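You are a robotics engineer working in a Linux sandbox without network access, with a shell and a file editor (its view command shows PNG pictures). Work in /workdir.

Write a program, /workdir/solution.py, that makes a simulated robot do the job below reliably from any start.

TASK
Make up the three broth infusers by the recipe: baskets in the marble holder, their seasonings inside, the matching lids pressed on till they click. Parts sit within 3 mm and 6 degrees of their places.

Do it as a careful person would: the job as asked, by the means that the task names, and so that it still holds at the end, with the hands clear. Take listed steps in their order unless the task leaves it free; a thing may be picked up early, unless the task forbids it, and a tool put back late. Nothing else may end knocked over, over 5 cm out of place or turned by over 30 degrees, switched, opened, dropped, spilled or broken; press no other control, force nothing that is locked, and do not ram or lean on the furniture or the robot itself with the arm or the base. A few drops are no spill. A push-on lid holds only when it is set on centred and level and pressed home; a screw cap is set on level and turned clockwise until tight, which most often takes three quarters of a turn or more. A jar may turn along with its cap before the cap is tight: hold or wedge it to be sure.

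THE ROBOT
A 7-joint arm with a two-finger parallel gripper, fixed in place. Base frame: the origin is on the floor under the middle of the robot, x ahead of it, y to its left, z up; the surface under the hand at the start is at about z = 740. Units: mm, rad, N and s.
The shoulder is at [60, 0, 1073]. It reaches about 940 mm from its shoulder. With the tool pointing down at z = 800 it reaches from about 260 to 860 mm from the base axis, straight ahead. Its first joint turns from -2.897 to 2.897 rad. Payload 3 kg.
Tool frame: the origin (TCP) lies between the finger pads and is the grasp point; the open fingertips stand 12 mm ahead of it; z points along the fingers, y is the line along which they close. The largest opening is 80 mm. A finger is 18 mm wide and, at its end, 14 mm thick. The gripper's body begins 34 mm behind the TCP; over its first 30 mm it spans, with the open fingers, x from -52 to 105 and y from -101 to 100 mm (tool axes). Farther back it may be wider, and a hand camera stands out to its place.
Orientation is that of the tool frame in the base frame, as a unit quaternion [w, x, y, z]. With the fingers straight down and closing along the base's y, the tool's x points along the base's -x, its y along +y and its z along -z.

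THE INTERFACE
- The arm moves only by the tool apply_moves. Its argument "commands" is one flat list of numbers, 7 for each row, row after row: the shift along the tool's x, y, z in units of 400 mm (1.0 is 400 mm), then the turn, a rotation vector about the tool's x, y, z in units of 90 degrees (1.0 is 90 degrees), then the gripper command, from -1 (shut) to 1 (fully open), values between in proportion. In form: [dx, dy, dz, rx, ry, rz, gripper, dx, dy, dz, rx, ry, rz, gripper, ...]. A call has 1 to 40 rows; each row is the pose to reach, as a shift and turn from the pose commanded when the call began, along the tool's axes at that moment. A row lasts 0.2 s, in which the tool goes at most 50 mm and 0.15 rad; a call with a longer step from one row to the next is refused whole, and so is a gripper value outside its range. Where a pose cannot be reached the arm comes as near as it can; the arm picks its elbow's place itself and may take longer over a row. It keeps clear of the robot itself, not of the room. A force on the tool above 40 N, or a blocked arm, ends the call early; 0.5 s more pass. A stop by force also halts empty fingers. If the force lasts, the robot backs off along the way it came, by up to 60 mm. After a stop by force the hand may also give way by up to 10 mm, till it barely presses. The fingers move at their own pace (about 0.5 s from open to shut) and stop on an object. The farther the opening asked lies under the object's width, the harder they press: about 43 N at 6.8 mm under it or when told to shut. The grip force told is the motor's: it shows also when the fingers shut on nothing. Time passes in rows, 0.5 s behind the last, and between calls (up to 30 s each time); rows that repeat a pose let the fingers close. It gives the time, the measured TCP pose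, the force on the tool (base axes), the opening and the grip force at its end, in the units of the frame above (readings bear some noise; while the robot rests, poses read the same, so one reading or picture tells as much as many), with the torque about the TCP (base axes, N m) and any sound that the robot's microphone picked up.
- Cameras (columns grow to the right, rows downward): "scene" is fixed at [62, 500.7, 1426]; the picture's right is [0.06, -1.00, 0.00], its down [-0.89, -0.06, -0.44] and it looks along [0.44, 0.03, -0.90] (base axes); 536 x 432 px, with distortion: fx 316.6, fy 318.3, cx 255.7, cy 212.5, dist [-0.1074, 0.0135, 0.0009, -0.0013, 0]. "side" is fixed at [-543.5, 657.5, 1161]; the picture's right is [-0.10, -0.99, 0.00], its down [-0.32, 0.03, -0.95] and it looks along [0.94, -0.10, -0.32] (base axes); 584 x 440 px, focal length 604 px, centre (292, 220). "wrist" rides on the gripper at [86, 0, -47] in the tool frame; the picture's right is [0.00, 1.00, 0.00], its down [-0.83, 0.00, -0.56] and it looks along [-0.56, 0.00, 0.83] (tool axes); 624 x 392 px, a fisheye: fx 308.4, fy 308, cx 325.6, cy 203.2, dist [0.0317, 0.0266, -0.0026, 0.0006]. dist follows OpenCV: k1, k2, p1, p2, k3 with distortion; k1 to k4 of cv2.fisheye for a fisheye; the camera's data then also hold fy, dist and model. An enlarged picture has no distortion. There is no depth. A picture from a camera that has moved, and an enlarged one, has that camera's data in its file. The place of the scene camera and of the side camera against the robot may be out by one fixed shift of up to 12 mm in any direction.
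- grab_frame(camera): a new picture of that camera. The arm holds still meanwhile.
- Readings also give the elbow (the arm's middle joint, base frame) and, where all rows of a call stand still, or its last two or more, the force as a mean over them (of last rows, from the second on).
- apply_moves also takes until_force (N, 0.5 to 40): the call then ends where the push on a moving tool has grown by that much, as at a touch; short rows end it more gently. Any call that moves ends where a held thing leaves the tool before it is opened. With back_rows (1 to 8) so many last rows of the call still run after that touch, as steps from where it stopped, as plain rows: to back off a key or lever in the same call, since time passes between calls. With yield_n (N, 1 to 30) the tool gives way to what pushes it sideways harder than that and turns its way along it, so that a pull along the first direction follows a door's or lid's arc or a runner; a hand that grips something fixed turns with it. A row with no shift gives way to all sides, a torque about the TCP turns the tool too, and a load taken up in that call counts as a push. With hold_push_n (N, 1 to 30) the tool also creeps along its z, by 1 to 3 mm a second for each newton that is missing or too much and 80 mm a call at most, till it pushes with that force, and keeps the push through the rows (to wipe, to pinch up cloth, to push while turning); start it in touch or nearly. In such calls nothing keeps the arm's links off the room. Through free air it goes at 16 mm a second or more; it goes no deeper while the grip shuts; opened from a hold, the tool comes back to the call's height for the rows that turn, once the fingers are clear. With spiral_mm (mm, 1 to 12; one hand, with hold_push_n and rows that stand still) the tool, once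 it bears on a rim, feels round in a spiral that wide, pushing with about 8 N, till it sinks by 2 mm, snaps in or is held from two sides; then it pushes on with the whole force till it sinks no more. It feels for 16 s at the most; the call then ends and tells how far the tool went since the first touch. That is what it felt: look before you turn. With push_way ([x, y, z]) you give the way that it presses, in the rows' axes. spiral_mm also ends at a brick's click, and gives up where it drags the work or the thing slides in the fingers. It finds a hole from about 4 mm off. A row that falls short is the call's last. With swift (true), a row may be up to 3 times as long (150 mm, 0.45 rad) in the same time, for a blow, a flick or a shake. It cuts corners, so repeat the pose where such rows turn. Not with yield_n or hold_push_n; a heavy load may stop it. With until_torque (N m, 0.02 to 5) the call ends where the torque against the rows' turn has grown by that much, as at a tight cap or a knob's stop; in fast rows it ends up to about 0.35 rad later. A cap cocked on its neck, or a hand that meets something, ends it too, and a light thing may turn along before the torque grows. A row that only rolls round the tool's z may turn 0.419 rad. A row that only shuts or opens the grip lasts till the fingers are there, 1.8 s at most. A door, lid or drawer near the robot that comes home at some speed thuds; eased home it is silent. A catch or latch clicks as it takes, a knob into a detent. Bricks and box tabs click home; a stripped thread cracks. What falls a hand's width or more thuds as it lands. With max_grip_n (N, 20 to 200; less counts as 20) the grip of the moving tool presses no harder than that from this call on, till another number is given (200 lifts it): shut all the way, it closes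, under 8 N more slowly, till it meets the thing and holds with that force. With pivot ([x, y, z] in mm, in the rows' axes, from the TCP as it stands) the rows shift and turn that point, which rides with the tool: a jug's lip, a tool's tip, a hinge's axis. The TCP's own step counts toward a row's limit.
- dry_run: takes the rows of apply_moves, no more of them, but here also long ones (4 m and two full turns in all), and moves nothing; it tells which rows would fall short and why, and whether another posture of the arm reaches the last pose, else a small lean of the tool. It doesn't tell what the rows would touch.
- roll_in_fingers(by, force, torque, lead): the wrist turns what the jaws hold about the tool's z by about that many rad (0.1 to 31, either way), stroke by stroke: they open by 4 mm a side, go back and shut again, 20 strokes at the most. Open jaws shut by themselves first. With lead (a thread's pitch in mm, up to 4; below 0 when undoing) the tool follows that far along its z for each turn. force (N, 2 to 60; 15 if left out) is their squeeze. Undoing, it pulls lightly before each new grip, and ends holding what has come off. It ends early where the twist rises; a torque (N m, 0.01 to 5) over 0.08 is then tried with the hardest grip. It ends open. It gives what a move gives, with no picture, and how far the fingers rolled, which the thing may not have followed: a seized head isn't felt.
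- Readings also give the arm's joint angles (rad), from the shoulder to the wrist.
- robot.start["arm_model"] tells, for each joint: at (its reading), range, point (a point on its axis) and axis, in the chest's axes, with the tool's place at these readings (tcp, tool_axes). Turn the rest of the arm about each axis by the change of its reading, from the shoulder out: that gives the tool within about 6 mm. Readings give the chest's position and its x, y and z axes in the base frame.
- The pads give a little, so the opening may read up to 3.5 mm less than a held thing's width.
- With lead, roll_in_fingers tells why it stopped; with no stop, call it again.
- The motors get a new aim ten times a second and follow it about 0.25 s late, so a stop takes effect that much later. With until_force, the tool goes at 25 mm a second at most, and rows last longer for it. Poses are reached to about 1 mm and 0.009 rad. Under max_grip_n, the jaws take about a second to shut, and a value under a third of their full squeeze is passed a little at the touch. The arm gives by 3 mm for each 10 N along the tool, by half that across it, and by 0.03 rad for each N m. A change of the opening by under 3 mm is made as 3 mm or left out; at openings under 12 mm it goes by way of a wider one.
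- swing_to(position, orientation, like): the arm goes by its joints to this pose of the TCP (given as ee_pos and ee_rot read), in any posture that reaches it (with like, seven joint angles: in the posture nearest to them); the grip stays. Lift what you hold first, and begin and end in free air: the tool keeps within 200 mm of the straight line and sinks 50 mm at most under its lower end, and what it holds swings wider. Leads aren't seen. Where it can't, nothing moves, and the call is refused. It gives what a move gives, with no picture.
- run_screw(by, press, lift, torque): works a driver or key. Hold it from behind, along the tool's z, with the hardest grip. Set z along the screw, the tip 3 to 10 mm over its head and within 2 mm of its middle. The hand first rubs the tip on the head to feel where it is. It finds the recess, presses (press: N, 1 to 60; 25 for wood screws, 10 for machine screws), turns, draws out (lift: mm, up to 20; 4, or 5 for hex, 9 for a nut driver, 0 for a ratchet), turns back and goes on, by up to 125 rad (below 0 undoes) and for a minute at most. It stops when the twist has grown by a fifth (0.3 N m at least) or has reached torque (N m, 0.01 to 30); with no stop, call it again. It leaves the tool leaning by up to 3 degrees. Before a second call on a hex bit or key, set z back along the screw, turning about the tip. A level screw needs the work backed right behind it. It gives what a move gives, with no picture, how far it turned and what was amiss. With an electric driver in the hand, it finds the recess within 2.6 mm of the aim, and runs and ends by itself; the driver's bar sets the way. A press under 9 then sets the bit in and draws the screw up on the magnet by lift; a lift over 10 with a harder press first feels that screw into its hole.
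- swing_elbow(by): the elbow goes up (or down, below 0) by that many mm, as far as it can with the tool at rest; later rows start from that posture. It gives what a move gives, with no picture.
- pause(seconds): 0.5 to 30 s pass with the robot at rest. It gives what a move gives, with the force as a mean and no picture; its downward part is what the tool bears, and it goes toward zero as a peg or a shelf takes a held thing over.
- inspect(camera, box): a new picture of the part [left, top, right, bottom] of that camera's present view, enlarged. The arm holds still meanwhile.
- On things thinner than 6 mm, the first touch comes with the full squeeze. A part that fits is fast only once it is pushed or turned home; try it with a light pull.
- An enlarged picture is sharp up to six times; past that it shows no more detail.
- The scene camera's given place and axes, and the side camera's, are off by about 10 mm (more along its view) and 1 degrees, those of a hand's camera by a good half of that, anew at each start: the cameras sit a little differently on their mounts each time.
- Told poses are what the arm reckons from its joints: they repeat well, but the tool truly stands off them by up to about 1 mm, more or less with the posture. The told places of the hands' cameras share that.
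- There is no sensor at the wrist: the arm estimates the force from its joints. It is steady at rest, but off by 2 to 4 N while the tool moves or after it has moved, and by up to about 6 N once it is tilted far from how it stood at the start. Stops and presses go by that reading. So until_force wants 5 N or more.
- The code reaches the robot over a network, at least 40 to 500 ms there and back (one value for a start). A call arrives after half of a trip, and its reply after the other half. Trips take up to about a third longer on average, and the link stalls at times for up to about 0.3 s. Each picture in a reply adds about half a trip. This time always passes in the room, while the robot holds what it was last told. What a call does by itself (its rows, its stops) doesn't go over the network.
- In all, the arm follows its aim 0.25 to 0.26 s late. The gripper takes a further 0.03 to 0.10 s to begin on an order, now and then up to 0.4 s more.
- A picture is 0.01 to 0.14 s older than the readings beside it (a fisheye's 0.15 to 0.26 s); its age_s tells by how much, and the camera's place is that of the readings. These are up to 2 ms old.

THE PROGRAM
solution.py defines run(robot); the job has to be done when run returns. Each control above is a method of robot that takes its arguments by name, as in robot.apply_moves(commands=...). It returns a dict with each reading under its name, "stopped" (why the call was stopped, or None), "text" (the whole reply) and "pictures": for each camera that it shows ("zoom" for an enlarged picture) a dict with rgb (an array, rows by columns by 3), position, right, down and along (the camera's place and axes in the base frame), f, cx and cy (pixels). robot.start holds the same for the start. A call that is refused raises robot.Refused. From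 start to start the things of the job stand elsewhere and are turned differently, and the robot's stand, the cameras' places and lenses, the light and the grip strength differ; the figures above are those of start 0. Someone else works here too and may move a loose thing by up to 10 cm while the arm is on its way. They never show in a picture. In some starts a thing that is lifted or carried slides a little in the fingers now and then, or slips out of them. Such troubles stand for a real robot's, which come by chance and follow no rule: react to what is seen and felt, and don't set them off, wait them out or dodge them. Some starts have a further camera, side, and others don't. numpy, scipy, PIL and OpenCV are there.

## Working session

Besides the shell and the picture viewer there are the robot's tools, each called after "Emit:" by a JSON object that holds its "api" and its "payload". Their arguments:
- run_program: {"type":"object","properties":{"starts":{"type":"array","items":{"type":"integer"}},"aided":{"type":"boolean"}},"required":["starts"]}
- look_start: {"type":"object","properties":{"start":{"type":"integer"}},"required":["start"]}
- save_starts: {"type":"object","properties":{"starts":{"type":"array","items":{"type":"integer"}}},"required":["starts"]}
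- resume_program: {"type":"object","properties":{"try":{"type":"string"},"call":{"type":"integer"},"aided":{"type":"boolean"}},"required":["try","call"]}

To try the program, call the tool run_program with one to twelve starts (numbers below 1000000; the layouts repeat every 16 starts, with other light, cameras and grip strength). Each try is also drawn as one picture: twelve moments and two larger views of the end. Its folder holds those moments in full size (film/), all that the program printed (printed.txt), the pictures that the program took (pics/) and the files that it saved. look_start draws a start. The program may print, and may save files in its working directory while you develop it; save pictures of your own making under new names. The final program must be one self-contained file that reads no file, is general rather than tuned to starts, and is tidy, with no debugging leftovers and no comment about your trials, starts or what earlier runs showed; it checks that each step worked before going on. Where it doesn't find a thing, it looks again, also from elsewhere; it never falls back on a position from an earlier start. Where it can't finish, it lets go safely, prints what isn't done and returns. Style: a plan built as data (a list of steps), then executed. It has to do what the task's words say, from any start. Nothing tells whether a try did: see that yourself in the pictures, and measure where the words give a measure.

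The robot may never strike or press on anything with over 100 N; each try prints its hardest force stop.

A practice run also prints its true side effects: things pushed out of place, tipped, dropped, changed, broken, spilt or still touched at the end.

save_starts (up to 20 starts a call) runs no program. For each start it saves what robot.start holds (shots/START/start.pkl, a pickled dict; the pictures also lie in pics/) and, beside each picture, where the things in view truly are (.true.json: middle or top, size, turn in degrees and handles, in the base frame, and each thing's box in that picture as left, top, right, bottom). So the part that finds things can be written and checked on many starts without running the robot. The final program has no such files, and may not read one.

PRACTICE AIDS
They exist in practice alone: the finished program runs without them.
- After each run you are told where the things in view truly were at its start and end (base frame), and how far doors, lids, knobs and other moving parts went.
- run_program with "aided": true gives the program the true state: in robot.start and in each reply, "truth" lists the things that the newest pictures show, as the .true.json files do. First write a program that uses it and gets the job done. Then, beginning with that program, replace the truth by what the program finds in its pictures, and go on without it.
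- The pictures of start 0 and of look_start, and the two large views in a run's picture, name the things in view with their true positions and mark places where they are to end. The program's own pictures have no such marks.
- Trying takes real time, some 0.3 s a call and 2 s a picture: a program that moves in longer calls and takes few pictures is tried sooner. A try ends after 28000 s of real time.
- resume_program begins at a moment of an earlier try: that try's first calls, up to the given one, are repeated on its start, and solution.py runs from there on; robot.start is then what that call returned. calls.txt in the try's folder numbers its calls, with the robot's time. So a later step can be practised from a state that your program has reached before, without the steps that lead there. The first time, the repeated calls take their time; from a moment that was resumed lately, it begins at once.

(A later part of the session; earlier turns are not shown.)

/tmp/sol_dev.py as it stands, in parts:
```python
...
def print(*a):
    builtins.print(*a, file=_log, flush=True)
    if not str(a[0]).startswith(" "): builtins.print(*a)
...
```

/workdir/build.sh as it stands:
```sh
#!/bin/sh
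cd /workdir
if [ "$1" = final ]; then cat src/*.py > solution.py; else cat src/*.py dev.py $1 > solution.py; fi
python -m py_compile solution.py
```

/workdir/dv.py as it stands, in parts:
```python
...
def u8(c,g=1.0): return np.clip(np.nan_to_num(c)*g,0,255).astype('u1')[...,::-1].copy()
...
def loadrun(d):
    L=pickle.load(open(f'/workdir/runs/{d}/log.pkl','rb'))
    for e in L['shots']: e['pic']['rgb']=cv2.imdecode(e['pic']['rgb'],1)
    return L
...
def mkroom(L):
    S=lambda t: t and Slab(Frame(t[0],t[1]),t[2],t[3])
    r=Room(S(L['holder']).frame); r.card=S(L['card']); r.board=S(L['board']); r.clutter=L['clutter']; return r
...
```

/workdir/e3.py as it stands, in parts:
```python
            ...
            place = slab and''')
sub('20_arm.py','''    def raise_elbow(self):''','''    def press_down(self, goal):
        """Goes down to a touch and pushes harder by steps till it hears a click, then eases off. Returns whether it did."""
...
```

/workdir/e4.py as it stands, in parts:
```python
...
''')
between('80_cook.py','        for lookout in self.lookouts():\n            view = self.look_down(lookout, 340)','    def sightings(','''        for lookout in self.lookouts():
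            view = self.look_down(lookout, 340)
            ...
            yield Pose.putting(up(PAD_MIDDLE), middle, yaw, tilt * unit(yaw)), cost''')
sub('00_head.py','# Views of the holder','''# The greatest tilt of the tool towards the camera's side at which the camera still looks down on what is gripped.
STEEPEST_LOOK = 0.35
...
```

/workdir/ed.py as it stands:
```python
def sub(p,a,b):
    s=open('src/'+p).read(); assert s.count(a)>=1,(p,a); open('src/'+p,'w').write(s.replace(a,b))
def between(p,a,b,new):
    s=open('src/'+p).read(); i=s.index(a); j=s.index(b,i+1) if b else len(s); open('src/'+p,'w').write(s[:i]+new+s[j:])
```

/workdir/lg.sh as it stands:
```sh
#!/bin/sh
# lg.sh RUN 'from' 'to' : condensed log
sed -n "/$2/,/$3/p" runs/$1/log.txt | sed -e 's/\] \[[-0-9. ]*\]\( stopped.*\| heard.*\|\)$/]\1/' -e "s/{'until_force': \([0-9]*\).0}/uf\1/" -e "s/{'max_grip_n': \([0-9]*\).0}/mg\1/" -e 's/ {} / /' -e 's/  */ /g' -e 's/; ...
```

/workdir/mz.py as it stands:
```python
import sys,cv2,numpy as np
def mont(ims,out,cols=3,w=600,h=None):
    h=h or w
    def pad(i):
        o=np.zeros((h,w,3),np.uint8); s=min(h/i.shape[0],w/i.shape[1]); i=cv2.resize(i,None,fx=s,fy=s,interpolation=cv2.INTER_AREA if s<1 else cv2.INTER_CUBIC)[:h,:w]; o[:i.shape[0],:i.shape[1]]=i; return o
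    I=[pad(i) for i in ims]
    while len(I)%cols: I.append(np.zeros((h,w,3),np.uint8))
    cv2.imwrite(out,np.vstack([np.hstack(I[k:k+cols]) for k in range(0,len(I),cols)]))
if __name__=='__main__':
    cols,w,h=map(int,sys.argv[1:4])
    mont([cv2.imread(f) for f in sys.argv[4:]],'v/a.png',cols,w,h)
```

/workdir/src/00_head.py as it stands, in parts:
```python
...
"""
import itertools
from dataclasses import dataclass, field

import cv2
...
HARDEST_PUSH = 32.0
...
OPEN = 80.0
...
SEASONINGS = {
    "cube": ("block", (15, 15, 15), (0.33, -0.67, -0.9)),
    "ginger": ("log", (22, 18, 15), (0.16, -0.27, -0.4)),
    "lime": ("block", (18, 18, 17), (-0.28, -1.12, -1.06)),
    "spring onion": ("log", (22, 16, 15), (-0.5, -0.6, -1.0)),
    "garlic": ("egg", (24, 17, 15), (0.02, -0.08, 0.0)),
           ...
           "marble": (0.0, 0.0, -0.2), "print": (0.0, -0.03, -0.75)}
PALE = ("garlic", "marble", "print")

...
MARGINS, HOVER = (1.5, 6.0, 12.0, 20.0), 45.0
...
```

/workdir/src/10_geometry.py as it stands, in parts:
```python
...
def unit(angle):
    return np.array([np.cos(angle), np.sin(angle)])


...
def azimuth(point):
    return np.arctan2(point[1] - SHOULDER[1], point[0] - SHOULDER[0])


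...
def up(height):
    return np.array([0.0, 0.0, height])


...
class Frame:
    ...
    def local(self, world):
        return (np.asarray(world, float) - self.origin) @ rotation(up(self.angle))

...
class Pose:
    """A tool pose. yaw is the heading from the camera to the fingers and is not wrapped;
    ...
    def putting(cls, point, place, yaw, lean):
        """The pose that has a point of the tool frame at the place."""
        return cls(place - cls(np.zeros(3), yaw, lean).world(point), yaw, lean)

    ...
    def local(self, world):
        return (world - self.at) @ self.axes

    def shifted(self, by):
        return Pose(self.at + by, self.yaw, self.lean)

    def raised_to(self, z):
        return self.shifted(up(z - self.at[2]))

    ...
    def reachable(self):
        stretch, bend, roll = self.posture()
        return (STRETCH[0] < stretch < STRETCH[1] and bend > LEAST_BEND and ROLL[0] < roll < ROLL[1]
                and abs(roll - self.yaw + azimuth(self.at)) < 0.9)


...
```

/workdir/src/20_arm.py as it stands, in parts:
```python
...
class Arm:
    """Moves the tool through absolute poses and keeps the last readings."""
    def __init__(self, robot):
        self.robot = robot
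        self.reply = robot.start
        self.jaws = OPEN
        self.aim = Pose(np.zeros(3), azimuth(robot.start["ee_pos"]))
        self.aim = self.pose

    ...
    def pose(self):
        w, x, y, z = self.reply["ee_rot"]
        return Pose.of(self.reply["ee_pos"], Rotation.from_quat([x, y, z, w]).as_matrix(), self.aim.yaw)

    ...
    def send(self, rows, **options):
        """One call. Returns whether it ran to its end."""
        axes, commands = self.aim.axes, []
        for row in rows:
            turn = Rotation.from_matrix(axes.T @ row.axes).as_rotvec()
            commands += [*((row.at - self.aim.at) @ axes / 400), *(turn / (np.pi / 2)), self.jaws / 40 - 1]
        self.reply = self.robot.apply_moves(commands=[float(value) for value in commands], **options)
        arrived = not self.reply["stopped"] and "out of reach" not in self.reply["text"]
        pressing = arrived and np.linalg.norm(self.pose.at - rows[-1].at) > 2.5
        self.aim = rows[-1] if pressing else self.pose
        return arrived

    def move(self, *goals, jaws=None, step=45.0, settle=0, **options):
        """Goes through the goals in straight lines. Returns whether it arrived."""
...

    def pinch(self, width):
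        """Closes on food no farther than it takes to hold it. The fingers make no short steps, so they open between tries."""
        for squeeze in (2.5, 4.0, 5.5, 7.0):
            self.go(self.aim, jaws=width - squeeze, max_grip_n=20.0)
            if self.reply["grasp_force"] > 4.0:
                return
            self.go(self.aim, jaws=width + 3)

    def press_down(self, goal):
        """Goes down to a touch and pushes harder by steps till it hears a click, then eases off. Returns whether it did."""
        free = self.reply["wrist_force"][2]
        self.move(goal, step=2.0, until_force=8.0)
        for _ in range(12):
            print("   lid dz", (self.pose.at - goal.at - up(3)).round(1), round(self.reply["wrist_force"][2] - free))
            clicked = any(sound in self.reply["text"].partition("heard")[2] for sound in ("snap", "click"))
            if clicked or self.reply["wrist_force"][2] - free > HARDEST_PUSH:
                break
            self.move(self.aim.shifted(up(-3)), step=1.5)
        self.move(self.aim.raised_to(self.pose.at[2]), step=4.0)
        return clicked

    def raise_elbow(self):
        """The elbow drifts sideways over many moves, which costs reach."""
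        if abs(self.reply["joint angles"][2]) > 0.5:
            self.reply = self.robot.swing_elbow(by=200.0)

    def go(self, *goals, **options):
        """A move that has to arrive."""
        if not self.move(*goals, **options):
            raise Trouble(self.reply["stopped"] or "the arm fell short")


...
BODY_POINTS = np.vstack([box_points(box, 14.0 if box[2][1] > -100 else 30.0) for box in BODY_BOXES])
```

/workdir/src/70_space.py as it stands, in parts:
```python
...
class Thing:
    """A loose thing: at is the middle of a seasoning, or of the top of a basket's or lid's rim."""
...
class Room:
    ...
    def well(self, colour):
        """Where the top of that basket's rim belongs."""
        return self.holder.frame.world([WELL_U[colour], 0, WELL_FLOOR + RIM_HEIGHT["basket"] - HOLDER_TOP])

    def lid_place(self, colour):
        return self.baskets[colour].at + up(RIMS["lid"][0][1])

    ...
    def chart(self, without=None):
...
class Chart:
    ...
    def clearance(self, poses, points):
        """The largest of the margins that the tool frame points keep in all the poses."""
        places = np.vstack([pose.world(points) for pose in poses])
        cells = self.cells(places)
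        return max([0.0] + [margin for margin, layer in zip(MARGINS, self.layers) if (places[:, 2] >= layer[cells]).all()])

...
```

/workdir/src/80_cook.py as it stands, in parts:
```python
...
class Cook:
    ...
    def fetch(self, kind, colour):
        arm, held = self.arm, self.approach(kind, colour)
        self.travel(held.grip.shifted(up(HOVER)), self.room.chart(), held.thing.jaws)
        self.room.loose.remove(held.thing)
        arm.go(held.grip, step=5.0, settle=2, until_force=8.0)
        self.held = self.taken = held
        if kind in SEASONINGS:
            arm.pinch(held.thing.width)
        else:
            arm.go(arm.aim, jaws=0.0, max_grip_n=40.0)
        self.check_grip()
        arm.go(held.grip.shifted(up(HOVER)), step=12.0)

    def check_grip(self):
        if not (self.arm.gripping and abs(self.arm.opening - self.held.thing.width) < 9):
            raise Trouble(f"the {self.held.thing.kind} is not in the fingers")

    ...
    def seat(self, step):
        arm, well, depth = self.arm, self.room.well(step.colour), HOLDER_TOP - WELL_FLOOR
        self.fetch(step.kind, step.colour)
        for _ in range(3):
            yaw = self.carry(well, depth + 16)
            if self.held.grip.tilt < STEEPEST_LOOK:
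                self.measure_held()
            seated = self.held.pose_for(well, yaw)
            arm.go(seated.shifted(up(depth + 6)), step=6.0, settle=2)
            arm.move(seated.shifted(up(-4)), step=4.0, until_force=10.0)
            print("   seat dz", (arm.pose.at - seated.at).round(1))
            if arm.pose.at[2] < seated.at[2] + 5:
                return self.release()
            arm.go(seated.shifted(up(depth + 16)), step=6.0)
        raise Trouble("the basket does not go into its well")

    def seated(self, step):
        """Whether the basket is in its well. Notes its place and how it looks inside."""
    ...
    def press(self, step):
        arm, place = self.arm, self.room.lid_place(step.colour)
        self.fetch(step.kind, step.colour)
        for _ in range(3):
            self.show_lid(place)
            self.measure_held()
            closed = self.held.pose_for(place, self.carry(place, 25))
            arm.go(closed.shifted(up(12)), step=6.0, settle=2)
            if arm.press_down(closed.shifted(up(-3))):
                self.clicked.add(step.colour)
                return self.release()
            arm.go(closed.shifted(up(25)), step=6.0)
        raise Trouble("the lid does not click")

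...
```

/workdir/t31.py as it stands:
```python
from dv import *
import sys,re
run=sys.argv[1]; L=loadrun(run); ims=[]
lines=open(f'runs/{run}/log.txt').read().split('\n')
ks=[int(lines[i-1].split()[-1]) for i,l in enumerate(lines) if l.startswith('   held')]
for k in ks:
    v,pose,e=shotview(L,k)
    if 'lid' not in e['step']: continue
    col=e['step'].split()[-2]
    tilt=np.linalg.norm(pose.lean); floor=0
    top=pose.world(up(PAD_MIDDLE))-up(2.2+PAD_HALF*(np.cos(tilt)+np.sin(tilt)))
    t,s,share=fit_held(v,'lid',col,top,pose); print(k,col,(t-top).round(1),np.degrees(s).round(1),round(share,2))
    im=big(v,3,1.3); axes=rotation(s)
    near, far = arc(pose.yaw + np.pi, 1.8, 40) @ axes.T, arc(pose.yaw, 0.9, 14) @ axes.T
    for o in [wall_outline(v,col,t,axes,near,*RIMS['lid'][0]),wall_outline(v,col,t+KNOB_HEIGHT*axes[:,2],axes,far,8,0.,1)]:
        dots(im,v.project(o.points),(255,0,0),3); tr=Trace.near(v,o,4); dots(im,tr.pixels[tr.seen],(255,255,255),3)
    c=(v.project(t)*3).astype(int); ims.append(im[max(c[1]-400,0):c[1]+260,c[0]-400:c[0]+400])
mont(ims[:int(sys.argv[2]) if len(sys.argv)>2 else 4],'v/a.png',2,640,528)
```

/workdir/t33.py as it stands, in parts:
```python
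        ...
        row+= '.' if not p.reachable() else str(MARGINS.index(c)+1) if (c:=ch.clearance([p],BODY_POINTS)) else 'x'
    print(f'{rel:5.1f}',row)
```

```bash
cd /workdir && ./lg.sh 017_start4 '== add the chilli' '== add the shallot' 80 | grep -v "look\|j80\|basket\|changed" | sed 's/ err \[[^]]*\]//; s/ y[-0-9.]* l[0-9.]*//' | cut -c1-130 | head -50;  ./lg.sh 017_start2 '== add the chilli' 'Could not' 80 | tail -4 | sed 's/ err \[[^]]*\]//; s/ y[-0-9.]* l[0-9.]*//'
```

```text
 == add the chilli of the red infuser cpu 32
 143 t281 11 j35 [257.1 721.7 813.4] o34.8 g0 [-1. -0. 0.]
 145 t283 4 j35 [258.6 723.2 812.6] o34.8 g0 [0. 0. 0.]
 146 t286 11 uf8 j35 [258.4 722.4 768. ] o34.8 g0 [-1. -0. 0.]
 147 t288 1 mg20 j16 [258.3 722.4 768.2] o15.9 g14 [-1. -1. 0.]
 148 t289 4 j16 [258.4 722. 778.4] o13.2 g39 [-0. 0. -2.] stopped in row 2: the held thing left the tool
Could not add the chilli of the red infuser: stopped in row 2: the held thing left the tool
 149 t290 2 j16 [258. 721. 798.3] o13.0 g39 [-1. 1. -0.]
 150 t291 4 j16 [258.8 723.1 812.5] o12.7 g39 [-0. 1. -2.]
 152 t296 2 j30 [258.4 723.3 768.1] o29.7 g0 [-1. 0. -0.]
 153 t297 3 j30 [258.3 723.3 812.7] o29.7 g0 [-3. 0. -1.]
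 154 t298 2 j30 [258.3 723.7 840.2] o29.7 g0 [-2. 0. -1.]
 159 t308 11 j35 [258.3 723.5 813.5] o34.8 g0 [-2. -0. -2.]
 161 t310 4 j35 [257.7 722.3 812.4] o34.8 g0 [-1. -1. -2.]
 162 t313 11 uf8 j35 [257.9 723.4 767.3] o34.8 g0 [-3. -1. -1.]
 163 t314 1 mg20 j16 [257.9 723.4 767.5] o15.9 g0 [-3. -1. -1.]
 164 t315 1 j21 [257.9 723.4 767.5] o20.8 g0 [-3. -1. -2.]
 165 t316 1 mg20 j14 [257.9 723.4 767.5] o13.5 g39 [-4. -1. -1.]
 166 t318 4 j14 [257.1 723.5 813.2] o14.9 g5 [-3. -2. -1.]
 167 t322 18 j14 [434.4 580.6 837.9] o14.9 g5 [-4. 0. 0.]
 168 t324 6 uf8 j14 [433.9 580.9 820.9] o14.9 g5 [-2. -1. 1.]
 169 t326 2 j30 [433.9 580.9 820.9] o29.7 g0 [-2. -1. 2.]
 170 t327 3 j30 [433.8 580.6 865.2] o29.7 g0 [-2. 1. -1.]
 == add the lemongrass of the red infuser cpu 35
 173 t333 13 j33 [159.4 653.3 811.3] o32.7 g0 [-4. 0. -0.]
 175 t335 4 j33 [159.8 654.2 811.2] o32.7 g0 [-3. -1. 0.]
 176 t338 12 uf8 j33 [159.1 654.8 766.7] o32.7 g0 [-1. 0. 1.]
 177 t340 1 mg20 j14 [159.1 654.8 766.7] o14.9 g4 [-1. 0. 1.]
 178 t341 4 j14 [159.8 653.4 811.4] o14.9 g5 [-3. 1. -1.]
 179 t345 18 j14 [424.7 591.1 836.1] o14.9 g4 [-0. -1. -2.]
 180 t347 6 uf8 j14 [424.6 591.3 819.5] o14.9 g5 [-0. -1. -1.]
 181 t348 2 j28 [424.7 591.3 819.6] o27.8 g0 [-0. -1. -1.]
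 182 t350 3 j28 [424.3 590.6 865.1] o27.8 g0 [-2. -1. -1.]
 == add the garlic of the red infuser cpu 36
 185 t356 15 j34 [141. 786.4 810.6] o32.9 g0 [-1. -2. -1.]
 187 t358 4 j34 [139.4 786.2 812.5] o32.9 g0 [ 0. -1. -0.]
 188 t361 12 uf8 j34 [139.8 786.5 766.6] o32.9 g0 [-0. 0. 3.]
 189 t363 1 mg20 j14 [139.8 786.5 766.7] o11.9 g26 [-0. 0. 3.] stopped in row 1: the held thing left the tool
Could not add the garlic of the red infuser: stopped in row 1: the held thing left the tool
 190 t364 2 j14 [139.6 786.4 786.2] o11.9 g26 [-3. 0. 1.]
 191 t366 5 j14 [140.2 786.4 812.6] o11.9 g26 [-2. -1. 0.]
 193 t370 2 j29 [140.2 785.7 766.7] o28.9 g0 [-2. -0. -1.]
 194 t371 3 j29 [140.1 786.2 811.2] o28.9 g0 [-3. 1. -0.]
 195 t372 2 j29 [139.7 786.3 839.5] o28.9 g0 [-2. 0. -2.]
 200 t385 17 j34 [140. 786.7 812. ] o34.0 g0 [-2. -0. 0.]
 202 t387 4 j34 [140.6 786.1 811.8] o34.0 g0 [-2. -1. 0.]
 203 t390 11 uf8 j34 [140. 786. 767.2] o34.0 g0 [-0. 0. -2.]
 204 t391 1 mg20 j14 [139.5 785.5 767.3] o14.3 g0 [-0. 0. -1.]
 205 t392 1 j20 [139.5 785.5 767.3] o20.2 g0 [-0. -0. -2.]
 206 t394 1 mg20 j13 [139.5 785.5 767.3] o13.2 g4 [ 0. 0. -2.]
 309 t552 4 j35 [681.2 340.5 812.7] o34.8 g0 [-2. -0. 0.]
 310 t555 11 uf8 j35 [680.9 340.5 767.8] o34.8 g0 [ 0. 0. -0.]
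 311 t557 1 mg20 j16 [680.9 340.5 767.9] o13.8 g40 [ 0. 0. -0.] stopped in row 1: the held thing left the tool
Could not add the chilli of the red infuser: stopped in row 1: the held thing left the tool
```

```bash
cd /workdir && cat > x1.py <<'E'
def run(robot):
    arm=Arm(robot); arm.jaws=38
    arm.go(arm.aim,jaws=38,max_grip_n=200.0); home=arm.aim
    for b in (20,19.5,19,18.5,18,17.5):
        out=[]
        for a in (38,25,38,25,30):
            arm.go(home,jaws=a)
            ok=arm.move(arm.aim,jaws=b); r=f"{arm.opening:.1f}/{arm.reply['grasp_force']:.1f}"
            if arm.reply['grasp_force']>1.5:
                ok2=arm.move(home.shifted(up(30)),step=12.0); r+=f">{arm.opening:.1f}/{arm.reply['grasp_force']:.1f}"
                ok&=ok2&arm.move(home,step=8.0,settle=1)
            out.append(r+('' if ok else '!'))
            arm.move(arm.aim,jaws=30)
        builtins.print(b,' | '.join(out))
E
./build.sh x1.py
```

```text
(no output)
```

Emit:
{"api": "resume_program", "payload": {"try": "017_start4", "call": 233}}

```text
start 4: the program ran to its end; ended at 593 s after 103 calls; force stops 0; side effects: none; picture: runs/019_start4/film.png
truly, at the start (base frame, mm): yellow infuser basket middle [586.0, 431.0, 767.0], turned -38.0 degrees; bouillon cube middle [240.0, 855.0, 759.0], turned -73.0 degrees; ginger chunk middle [225.0, 772.0, 760.0], turned -60.0 degrees; lime chunk middle [211.0, 688.0, 761.0], turned -47.0 degrees; spring onion chunk middle [93.0, 752.0, 760.0], turned -34.0 degrees; red infuser basket middle [638.0, 498.0, 767.0], turned -32.0 degrees; bouillon cube middle [275.0, 806.0, 759.0], turned -71.0 degrees; small peeled clove middle [142.0, 786.0, 760.0], turned -58.0 degrees; lemongrass chunk middle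 [162.0, 654.0, 759.0], turned -45.0 degrees; red cherry pepper middle [260.0, 723.0, 760.0], turned -32.0 degrees; green infuser basket middle [448.0, 330.0, 767.0], turned -23.0 degrees; bouillon cube middle [309.0, 757.0, 759.0], turned -69.0 degrees; carrot chunk middle [176.0, 737.0, 759.0], turned -56.0 degrees; mushroom cap middle [127.0, 703.0, 760.0], turned -43.0 degrees; small shallot middle [191.0, 821.0, 760.0], turned -80.0 degrees; yellow infuser lid middle [764.0, 447.0, 755.0], turned -31.0 degrees
truly, at the end (base frame, mm): yellow infuser basket middle [370.0, 656.0, 777.0], turned -38.0 degrees; bouillon cube middle [387.0, 660.0, 761.0], turned -169.0 degrees; ginger chunk middle [370.0, 669.0, 762.0], turned -97.0 degrees; lime chunk middle [356.0, 654.0, 763.0], turned -58.0 degrees; spring onion chunk middle [371.0, 644.0, 762.0], turned 47.0 degrees; red infuser basket middle [435.0, 591.0, 777.0], turned -32.0 degrees; bouillon cube middle [448.0, 591.0, 761.0], turned -45.0 degrees; small peeled clove middle [441.0, 604.0, 765.0], turned -134.0 degrees; lemongrass chunk middle [422.0, 599.0, 762.0], turned 65.0 degrees; red cherry pepper middle [435.0, 580.0, 764.0], turned 24.0 degrees; green infuser basket middle [500.0, 526.0, 777.0], turned -23.0 degrees; bouillon cube middle [511.0, 526.0, 761.0], turned -152.0 degrees; carrot chunk middle [176.0, 737.0, 759.0], turned -56.0 degrees; mushroom cap middle [127.0, 702.0, 760.0], turned -42.0 degrees; small shallot middle [490.0, 524.0, 762.0], turned -39.0 degrees; yellow infuser lid middle [764.0, 447.0, 755.0], turned -31.0 degrees
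20 20.0/0.4 | 20.2/0.8 | 20.5/0.5 | 20.5/0.1 | 20.5/0.1
19.5 19.7/1.1 | 18.6/6.2>18.6/5.8 | 19.2/0.0 | 19.2/0.0 | 19.2/0.1
19 19.2/0.0 | 19.2/0.0 | 19.2/0.0 | 19.2/0.0 | 19.2/0.0
18.5 18.4/0.2 | 18.4/0.6 | 18.6/0.2 | 18.6/0.3 | 18.6/0.2
18 17.8/1.6>17.8/1.1 | 18.1/0.5 | 18.4/0.3 | 18.4/0.2 | 18.4/0.2
17.5 17.8/1.5 | 16.7/6.1>16.7/5.6 | 16.7/6.7>16.7/6.5 | 16.7/5.8>16.7/6.1 | 16.7/6.6>16.7/5.4
```

```bash
cd /workdir
cat > x1.py <<'E'
def run(robot):
    arm=Arm(robot); arm.jaws=0; P=lambda t:builtins.print(t,arm.pose.at.round(1),np.round(arm.reply['wrist_force']),round(arm.reply['time'],1),arm.reply['stopped'])
    p0=arm.pose; P('start')
    for off in ((0,0),(1.5,0),(-1.5,0),(0,1.5),(0,-1.5),(3,0),(0,-3)):
        arm.move(p0.shifted([*off,12]),step=6.0,settle=2)
        arm.move(p0.shifted([*off,-20]),step=4.0,until_force=10.0); P(off)
        if arm.pose.at[2]>p0.at[2]-11:
            arm.move(arm.aim,settle=1,hold_push_n=10.0,spiral_mm=4.0,push_way=[float(v) for v in up(-1)@arm.aim.axes]); P('  spiral')
            if off==(0,0): builtins.print(arm.reply['text'][:400])
        arm.move(arm.aim.raised_to(p0.at[2]+12),step=6.0)
E
./build.sh x1.py
```

```text
(no output)
```

Emit:
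{"api": "resume_program", "payload": {"try": "017_start2", "call": 34}}

```text
start 2: the program ran to its end; ended at 128 s after 26 calls; force stops 0; side effects: inf basket green is still touched; picture: runs/020_start2/film.png
truly, at the start (base frame, mm): yellow infuser basket middle [723.0, -107.0, 767.0], turned -96.0 degrees; bouillon cube middle [765.0, 444.0, 759.0], turned -120.0 degrees; ginger chunk middle [694.0, 398.0, 760.0], turned -107.0 degrees; lime chunk middle [623.0, 351.0, 761.0], turned -94.0 degrees; spring onion chunk middle [589.0, 481.0, 760.0], turned -81.0 degrees; red infuser basket middle [917.0, -81.0, 767.0], turned -112.0 degrees; bouillon cube middle [752.0, 385.0, 759.0], turned -118.0 degrees; small peeled clove middle [647.0, 468.0, 760.0], turned -105.0 degrees; lemongrass chunk middle [564.0, 364.0, 759.0], turned -92.0 degrees; red cherry pepper middle [681.0, 339.0, 760.0], turned -79.0 degrees; green infuser basket middle [528.0, -55.0, 767.0], turned -95.0 degrees; bouillon cube middle [740.0, 326.0, 759.0], turned -116.0 degrees; carrot chunk middle [635.0, 410.0, 759.0], turned -103.0 degrees; mushroom cap middle [576.0, 422.0, 760.0], turned -90.0 degrees; small shallot middle [706.0, 456.0, 760.0], turned -127.0 degrees; yellow infuser lid middle [888.0, -169.0, 755.0], turned -87.0 degrees
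truly, at the end (base frame, mm): yellow infuser basket middle [723.0, -107.0, 767.0], turned -96.0 degrees; bouillon cube middle [765.0, 444.0, 759.0], turned -120.0 degrees; ginger chunk middle [694.0, 398.0, 760.0], turned -107.0 degrees; lime chunk middle [623.0, 351.0, 761.0], turned -94.0 degrees; spring onion chunk middle [589.0, 481.0, 760.0], turned -81.0 degrees; red infuser basket middle [917.0, -81.0, 767.0], turned -112.0 degrees; bouillon cube middle [752.0, 385.0, 759.0], turned -118.0 degrees; small peeled clove middle [647.0, 468.0, 760.0], turned -105.0 degrees; lemongrass chunk middle [564.0, 364.0, 759.0], turned -92.0 degrees; red cherry pepper middle [681.0, 339.0, 760.0], turned -79.0 degrees; green infuser basket middle [726.0, 15.0, 807.0], turned -94.0 degrees; bouillon cube middle [740.0, 326.0, 759.0], turned -116.0 degrees; carrot chunk middle [635.0, 410.0, 759.0], turned -103.0 degrees; mushroom cap middle [576.0, 422.0, 760.0], turned -90.0 degrees; small shallot middle [706.0, 456.0, 760.0], turned -127.0 degrees; yellow infuser lid middle [888.0, -169.0, 755.0], turned -87.0 degrees
start [726.4  18.3 817.9] [-1. -1.  0.] 77.0 stopped in row 6: the force on the tool changed by as much as was asked; the commanded pose now lies on the row's line, as far along as the tool got
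(0, 0) [727.1  18.6 818.1] [-1.  0.  1.] 80.0 stopped in row 5: the force on the tool changed by as much as was asked; the commanded pose now lies on the row's line, as far along as the tool got
  spiral [726.3  18.9 801.6] [-1.  1. -0.] 83.1 stopped in row 2: it sank and bears again, or is held from two sides; the commanded pose is now the measured one
time: 83.1
ee_pos: [726.3, 18.9, 801.6]
ee_rot: [0.003, 0.998, -0.067, 0.003]
wrist_force: [-1.0, 0.8, -0.4]
mean force: [-2.5, -0.15, 5.26]
torque: [-0.11, -0.09, 0.0]
opening: 57.2
grasp_force: 40.0
joint angles: [-0.103, 0.733, 0.145, 1.731, -0.162, 0.684, -2.878]
elbow: [332.1, -16.1, 1252.9]
joints allow a turn about the tool's z of: [5.585, -1.222]
the tool went since the first touch: [-0.6,
(1.5, 0) [728.4  17.8 818.9] [-2. -1.  2.] 87.7 stopped in row 6: the force on the tool changed by as much as was asked; the commanded pose now lies on the row's line, as far along as the tool got
  spiral [726.2  18.4 801.1] [-1.  0.  0.] 91.0 stopped in row 2: it sank and bears again, or is held from two sides; the commanded pose is now the measured one
(-1.5, 0) [725.4  18.1 801.1] [-1. -0.  6.] 96.0 None
(0, 1.5) [726.4  19.5 817.8] [-1.  0.  0.] 100.8 stopped in row 6: the force on the tool changed by as much as was asked; the commanded pose now lies on the row's line, as far along as the tool got
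  spiral [725.9  18.9 800.9] [ 0. -0.  0.] 103.9 stopped in row 2: it sank and bears again, or is held from two sides; the commanded pose is now the measured one
(0, -1.5) [726.8  17.4 816.8] [-1. -1.  1.] 108.4 stopped in row 6: the force on the tool changed by as much as was asked; the commanded pose now lies on the row's line, as far along as the tool got
  spiral [725.9  17.7 800.9] [-1. -0.  0.] 111.3 stopped in row 2: it sank and bears again, or is held from two sides; the commanded pose is now the measured one
(3, 0) [730.   18.  819.7] [-1. -0.  0.] 115.8 stopped in row 5: the force on the tool changed by as much as was asked; the commanded pose now lies on the row's line, as far along as the tool got
  spiral [728.5  17.8 801.6] [ 0.  0. -1.] 121.4 stopped in row 2: it sank and bears again, or is held from two sides; the commanded pose is now the measured one
(0, -3) [727.6  16.7 801.2] [-0.  2.  5.] 126.4 None
```

```bash
cd /workdir && cat > e5.py <<'E'
from ed import *
between('20_arm.py','    def pinch(','    def raise_elbow(','''    def pinch(self, width):
        """Closes on soft food no farther than it takes to hold it. The fingers make no short steps, so they open between tries."""
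        for squeeze in (3.0, 4.5, 6.0):
            self.go(self.aim, jaws=width - squeeze)
            if self.reply["grasp_force"] > 3.0:
                return
            self.go(self.aim, jaws=width + 4)

    def sink_to(self, goal, slack):
        """Lowers a held part to a touch; if that is over the goal by more than the slack, feels round for the way in."""
        self.move(goal.shifted(up(-3)), step=3.0, until_force=8.0)
        if self.pose.at[2] > goal.at[2] + slack:
            self.move(self.aim, settle=1, hold_push_n=10.0, spiral_mm=4.0, push_way=(up(-1) @ self.aim.axes).tolist())

    def press_home(self, goal):
        """Sets a held part on and pushes harder by steps till it clicks, then eases off. Returns whether it clicked."""
        free, clicks = self.reply["wrist_force"][2], self.clicks
        self.sink_to(goal, 2.5)
        for _ in range(12):
            print("   lid dz", (self.pose.at - goal.at).round(1), round(self.reply["wrist_force"][2] - free))
            if self.clicks > clicks or self.reply["wrist_force"][2] - free > HARDEST_PUSH:
                break
            self.move(self.aim.shifted(up(-3)), step=1.5)
        self.move(self.aim.raised_to(self.pose.at[2]), step=4.0)
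        return self.clicks > clicks

''')
sub('20_arm.py','        self.jaws = OPEN\n','        self.jaws, self.clicks = OPEN, 0\n')
sub('20_arm.py','        arrived = not self','''        self.clicks += bool(re.search("heard.*(snap|click)", self.reply["text"]))
        arrived = not self''')
sub('00_head.py','import itertools\n','import itertools\nimport re\n')
sub('00_head.py','PALE = (','SOFT = ("mushroom",)\nPALE = (')
sub('80_cook.py','arm.press_down(closed.shifted(up(-3)))','arm.press_home(closed)')
sub('80_cook.py','arm.move(seated.shifted(up(-4)), step=4.0, until_force=10.0)','arm.sink_to(seated, 5.0)')
between('80_cook.py','        arm.go(held.grip, step=5.0, settle=2','        self.check_grip()\n        arm.go(held.grip.sh','''        limit = 200.0 if kind in SOFT else 20.0 if kind in SEASONINGS else 40.0
        arm.go(held.grip, step=5.0, settle=2, until_force=8.0, max_grip_n=limit)
        self.held = self.taken = held
        if kind in SOFT:
            arm.pinch(held.thing.width)
        else:
            arm.go(arm.aim, jaws=0.0)
''')
E
python e5.py; cat > t34.py <<'E'
from dv import *
def table(ch,fn,tilts,extra=None):
    for rel in np.arange(-1.8,3.6,.3):
        row=''
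        for tilt in tilts:
            p=fn(rel,tilt)
            row+= '.' if not p.reachable() else str(MARGINS.index(c)+1) if (c:=ch.clearance([p],BODY_POINTS)) else 'x'
        if set(row)!={'.'}: print(f'{rel:5.1f}',row)
L=loadrun('017_start1'); room=mkroom(L); ch=room.chart(); at=np.array([769,485,766.])
table(ch,lambda rel,t:Pose.putting(up(3),at,azimuth(at)+rel,t*unit(azimuth(at)+rel)),np.arange(-1.2,.91,.1))
im=cv2.applyColorMap(np.clip((ch.heights-740)*1.5,0,255).astype('u1'),cv2.COLORMAP_JET)[::-1].copy()
ims=[im]+[u8(L['shots'][k]['pic']['rgb'].astype('f4'),1.3) for k in (10,11)]
L=loadrun('017_start2'); room=mkroom(L); ch=room.chart(); at=room.well('yellow')+up(16)
for c in ('red','green'): room.baskets[c]=Thing('basket',c,room.well(c)); room.lids[c]=Thing('lid',c,room.lid_place(c))
ch=room.chart(); print(room.card.frame.local(at))
table(ch,lambda rel,t:Pose.putting(up(3),at,azimuth(at)+rel,t*unit(azimuth(at)+rel)),np.arange(-1.2,.91,.1))
ims.append(cv2.applyColorMap(np.clip((ch.heights-740)*1.5,0,255).astype('u1'),cv2.COLORMAP_JET)[::-1].copy())
mont(ims,'v/a.png',2,624,392)
E
python t34.py; ./lg.sh 017_start2 '== press the lid of the yellow' 'Could' | cut -c1-100
```

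```text
 -0.9 .....................x
 -0.6 .................xxxx.
 -0.3 ................xxx...
  0.0 ................xx....
  0.3 ................11x...
  0.6 .................1xxx.
  0.9 .....................x
  2.4 ....xxx...............
  2.7 ...xxxxx..............
  3.0 .......xx.............
  3.3 .......1x.............
[-222.22 -128.5    81.  ]
 -1.8 ....122334444.........
 -1.5 xxxx222334444444......
 -1.2 ..222344444444444.....
 -0.9 .....2333444444444....
 -0.6 .......33444444444....
 -0.3 .......444444444......
  0.0 ........44444444.33...
  0.3 .......444444444......
  0.6 .......44444444443....
  0.9 .....4444444443331....
  1.2 ..444444444444321xxx..
  1.5 34444444444444321xxxxx
  1.8 ....44444444444432111x
  2.1 ......444444444444333.
  2.4 .......444444444333...
  2.7 .........444444433....
  3.0 .........44444444.....
  3.3 .........44444444.....
 == press the lid of the yellow infuser cpu 59
 440 t785 12 j33 [ 887.8 -169.2 812.4] err [-0.2 -0.5 0.4] y2.95 l0.50 o33.2 g0 [-2. -0. 0.]
 441 look 85
 442 t787 4 j33 [ 886.7 -168.3 811.5] err [-0.3 0.4 -0.5] y2.95 l0.50 o33.2 g0 [-2. 0. 0.]
 443 t790 11 uf8 j33 [ 887.5 -168.4 766.9] err [ 0.5 0.3 -0.1] y2.95 l0.51 o33.2 g0 [-1. -0. 2.]
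 444 t791 1 mg40 j0 [ 887.6 -168.5 767. ] err [ 0.1 -0.1 0.1] y2.95 l0.50 o16.8 g41 [-1. -1. 2.]
 445 t792 4 j0 [ 886.2 -168.9 811.4] err [-0.8 -0.2 -0.6] y2.95 l0.50 o16.8 g40 [-1. -1. 1.]
 446 t797 19 j0 [789.5 89.1 871.4] err [-0.8 -1. 1.2] y2.63 l0.50 o16.8 g40 [ 0. -0. 1.]
 447 look 86
 held [-0. -0.4 6.7] [-1.8 -4.4 -0. ] 0.59
Could not press the lid of the yellow infuser: no room to set the lid down.
```

View /workdir/v/a.png

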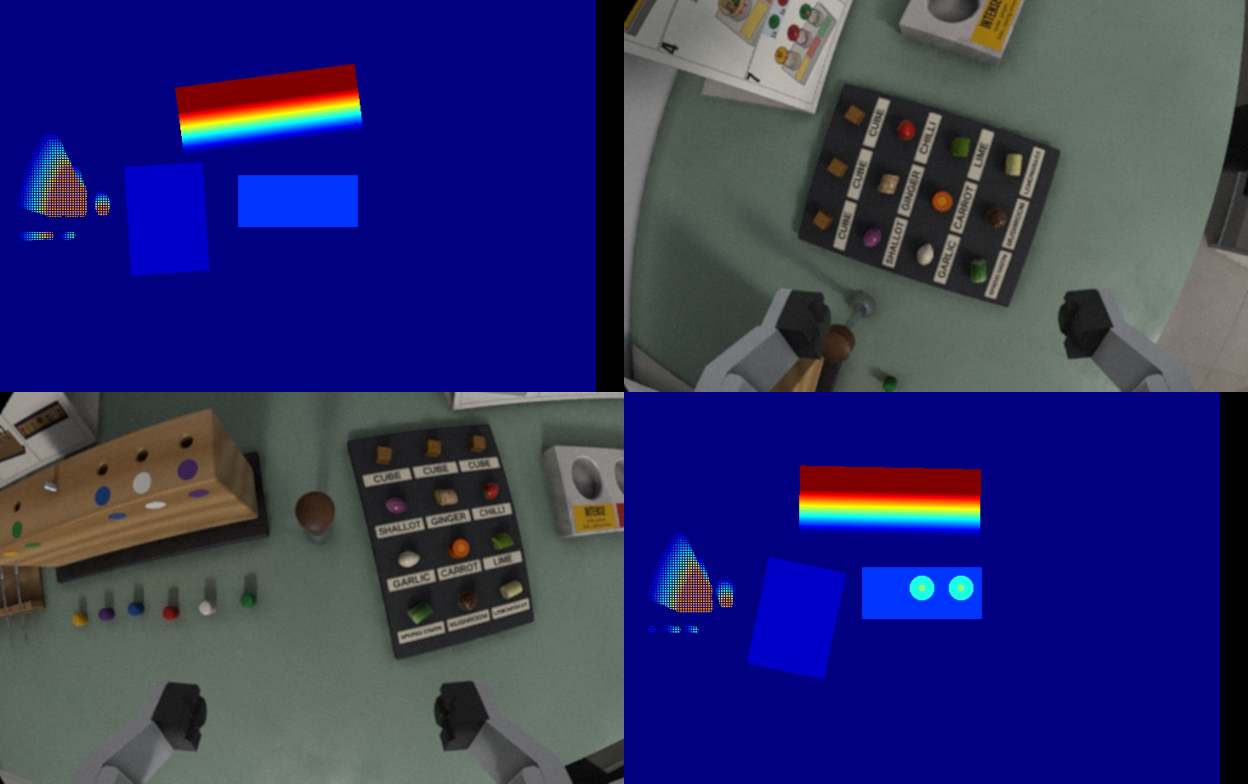

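```bash
cd /workdir && python t31.py 017_start2 4 && python - <<'E'
from dv import *
for run in ('017_start1','017_start2','017_start4','017_start5'):
    L=loadrun(run); room=mkroom(L); c=room.holder.frame.local(room.clutter); c=c[(c[:,0]>-450)&(c[:,1]>-70)]
    print(run,[(int(z+770),*np.r_[q[:,0].min(),q[:,0].max(),q[:,1].min(),q[:,1].max()].round().astype(int).tolist()) for z in np.unique(c[:,2].round()) for q in [c[c[:,2].round()==z]]])
E
grep -h "held \[" runs/017_start[45]/log.txt | tr '\n' ';'
```

```text
80 green [ 0.2 -0.4  0.5] [ 0.2  0.3 -0. ] 0.78
83 red [-0.5  0.2  0.4] [0. 0. 0.] 0.78
86 yellow [-0.  -0.3  6.7] [-1.8 -4.5 -0. ] 0.61
89 yellow [-0.1  0.2  5.5] [-1.1 -4.1  0. ] 0.57
92 yellow [0.1 0.1 5.5] [-1.1 -4.   0. ] 0.6
95 yellow [-0.   0.   6.2] [-1.2 -4.4 -0. ] 0.57
98 yellow [ 0.2 -0.   5.4] [-1.3 -4.7 -0. ] 0.5
017_start1 [(785, -450, -446, -12, 0), (797, -449, -443, -18, -6), (808, -449, -443, -24, -9), (819, -449, -443, -27, -12), (831, -449, -443, -42, -15), (842, -449, -446, -42, -18), (854, -449, -446, -45, -21), (865, -449, -446, -45, -27)]
017_start2 [(740, -448, -442, 7, 22), (751, -448, -442, -2, 19), (763, -448, -442, -8, 13), (774, -448, -442, -14, 10), (785, -448, -445, -23, 4), (797, -448, -445, -26, -2), (808, -448, -445, -29, -5), (819, -448, -445, -32, -11), (831, -448, -445, -41, -14), (842, -448, -445, -41, -20), (854, -448, -445, -44, -26), (865, -448, -445, -44, -29)]
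017_start4 [(831, -448, -444, -39, -22), (842, -448, -444, -45, -22), (854, -448, -442, -47, -22), (865, -448, -442, -49, -26)]
017_start5 [(831, -449, -445, -42, -21), (842, -449, -443, -46, -21), (854, -449, -443, -53, 26), (865, -449, -437, -59, 21)]
   held [-0.4 -0.8 -1.8] [ 0.1 -0.2  0. ] 0.84;   held [-0.7 -0.2 -0.7] [ 0.4 -1.3  0. ] 0.88;   held [ 0.3 -0.2 -0.7] [ 0.5 -1.8  0. ] 0.86;   held [-0.6 -0.3 -0.2] [-0.1  0.5 -0. ] 0.76;   held [ 0.1 -0.3 -1.6] [ 0.1 -0.8 -0. ] 1.0;   held [1.3 0.1 2.9] [ 0.3 -0.8 -0. ] 0.85;   held [ 0.3 -0.1 -1.1] [ 0.5 -0.6  0. ] 0.76;   held [ 0.9  0.  -1. ] [ 0.6 -1.3  0. ] 0.89;   held [ 0.5  0.1 -0. ] [ 0.7 -1.8 -0. ] 0.79;   held [ 0.2  0.  -0. ] [ 0.7 -1.7 -0. ] 0.81;   held [-0.  -0.3 -0.6] [-0.1  0.5 -0. ] 0.76;   held [-0.9 -0.1 -0.8] [-0.   0.3  0. ] 0.74;   held [0.3 0.2 1.3] [ 0.2 -0.6 -0. ] 0.8;
```

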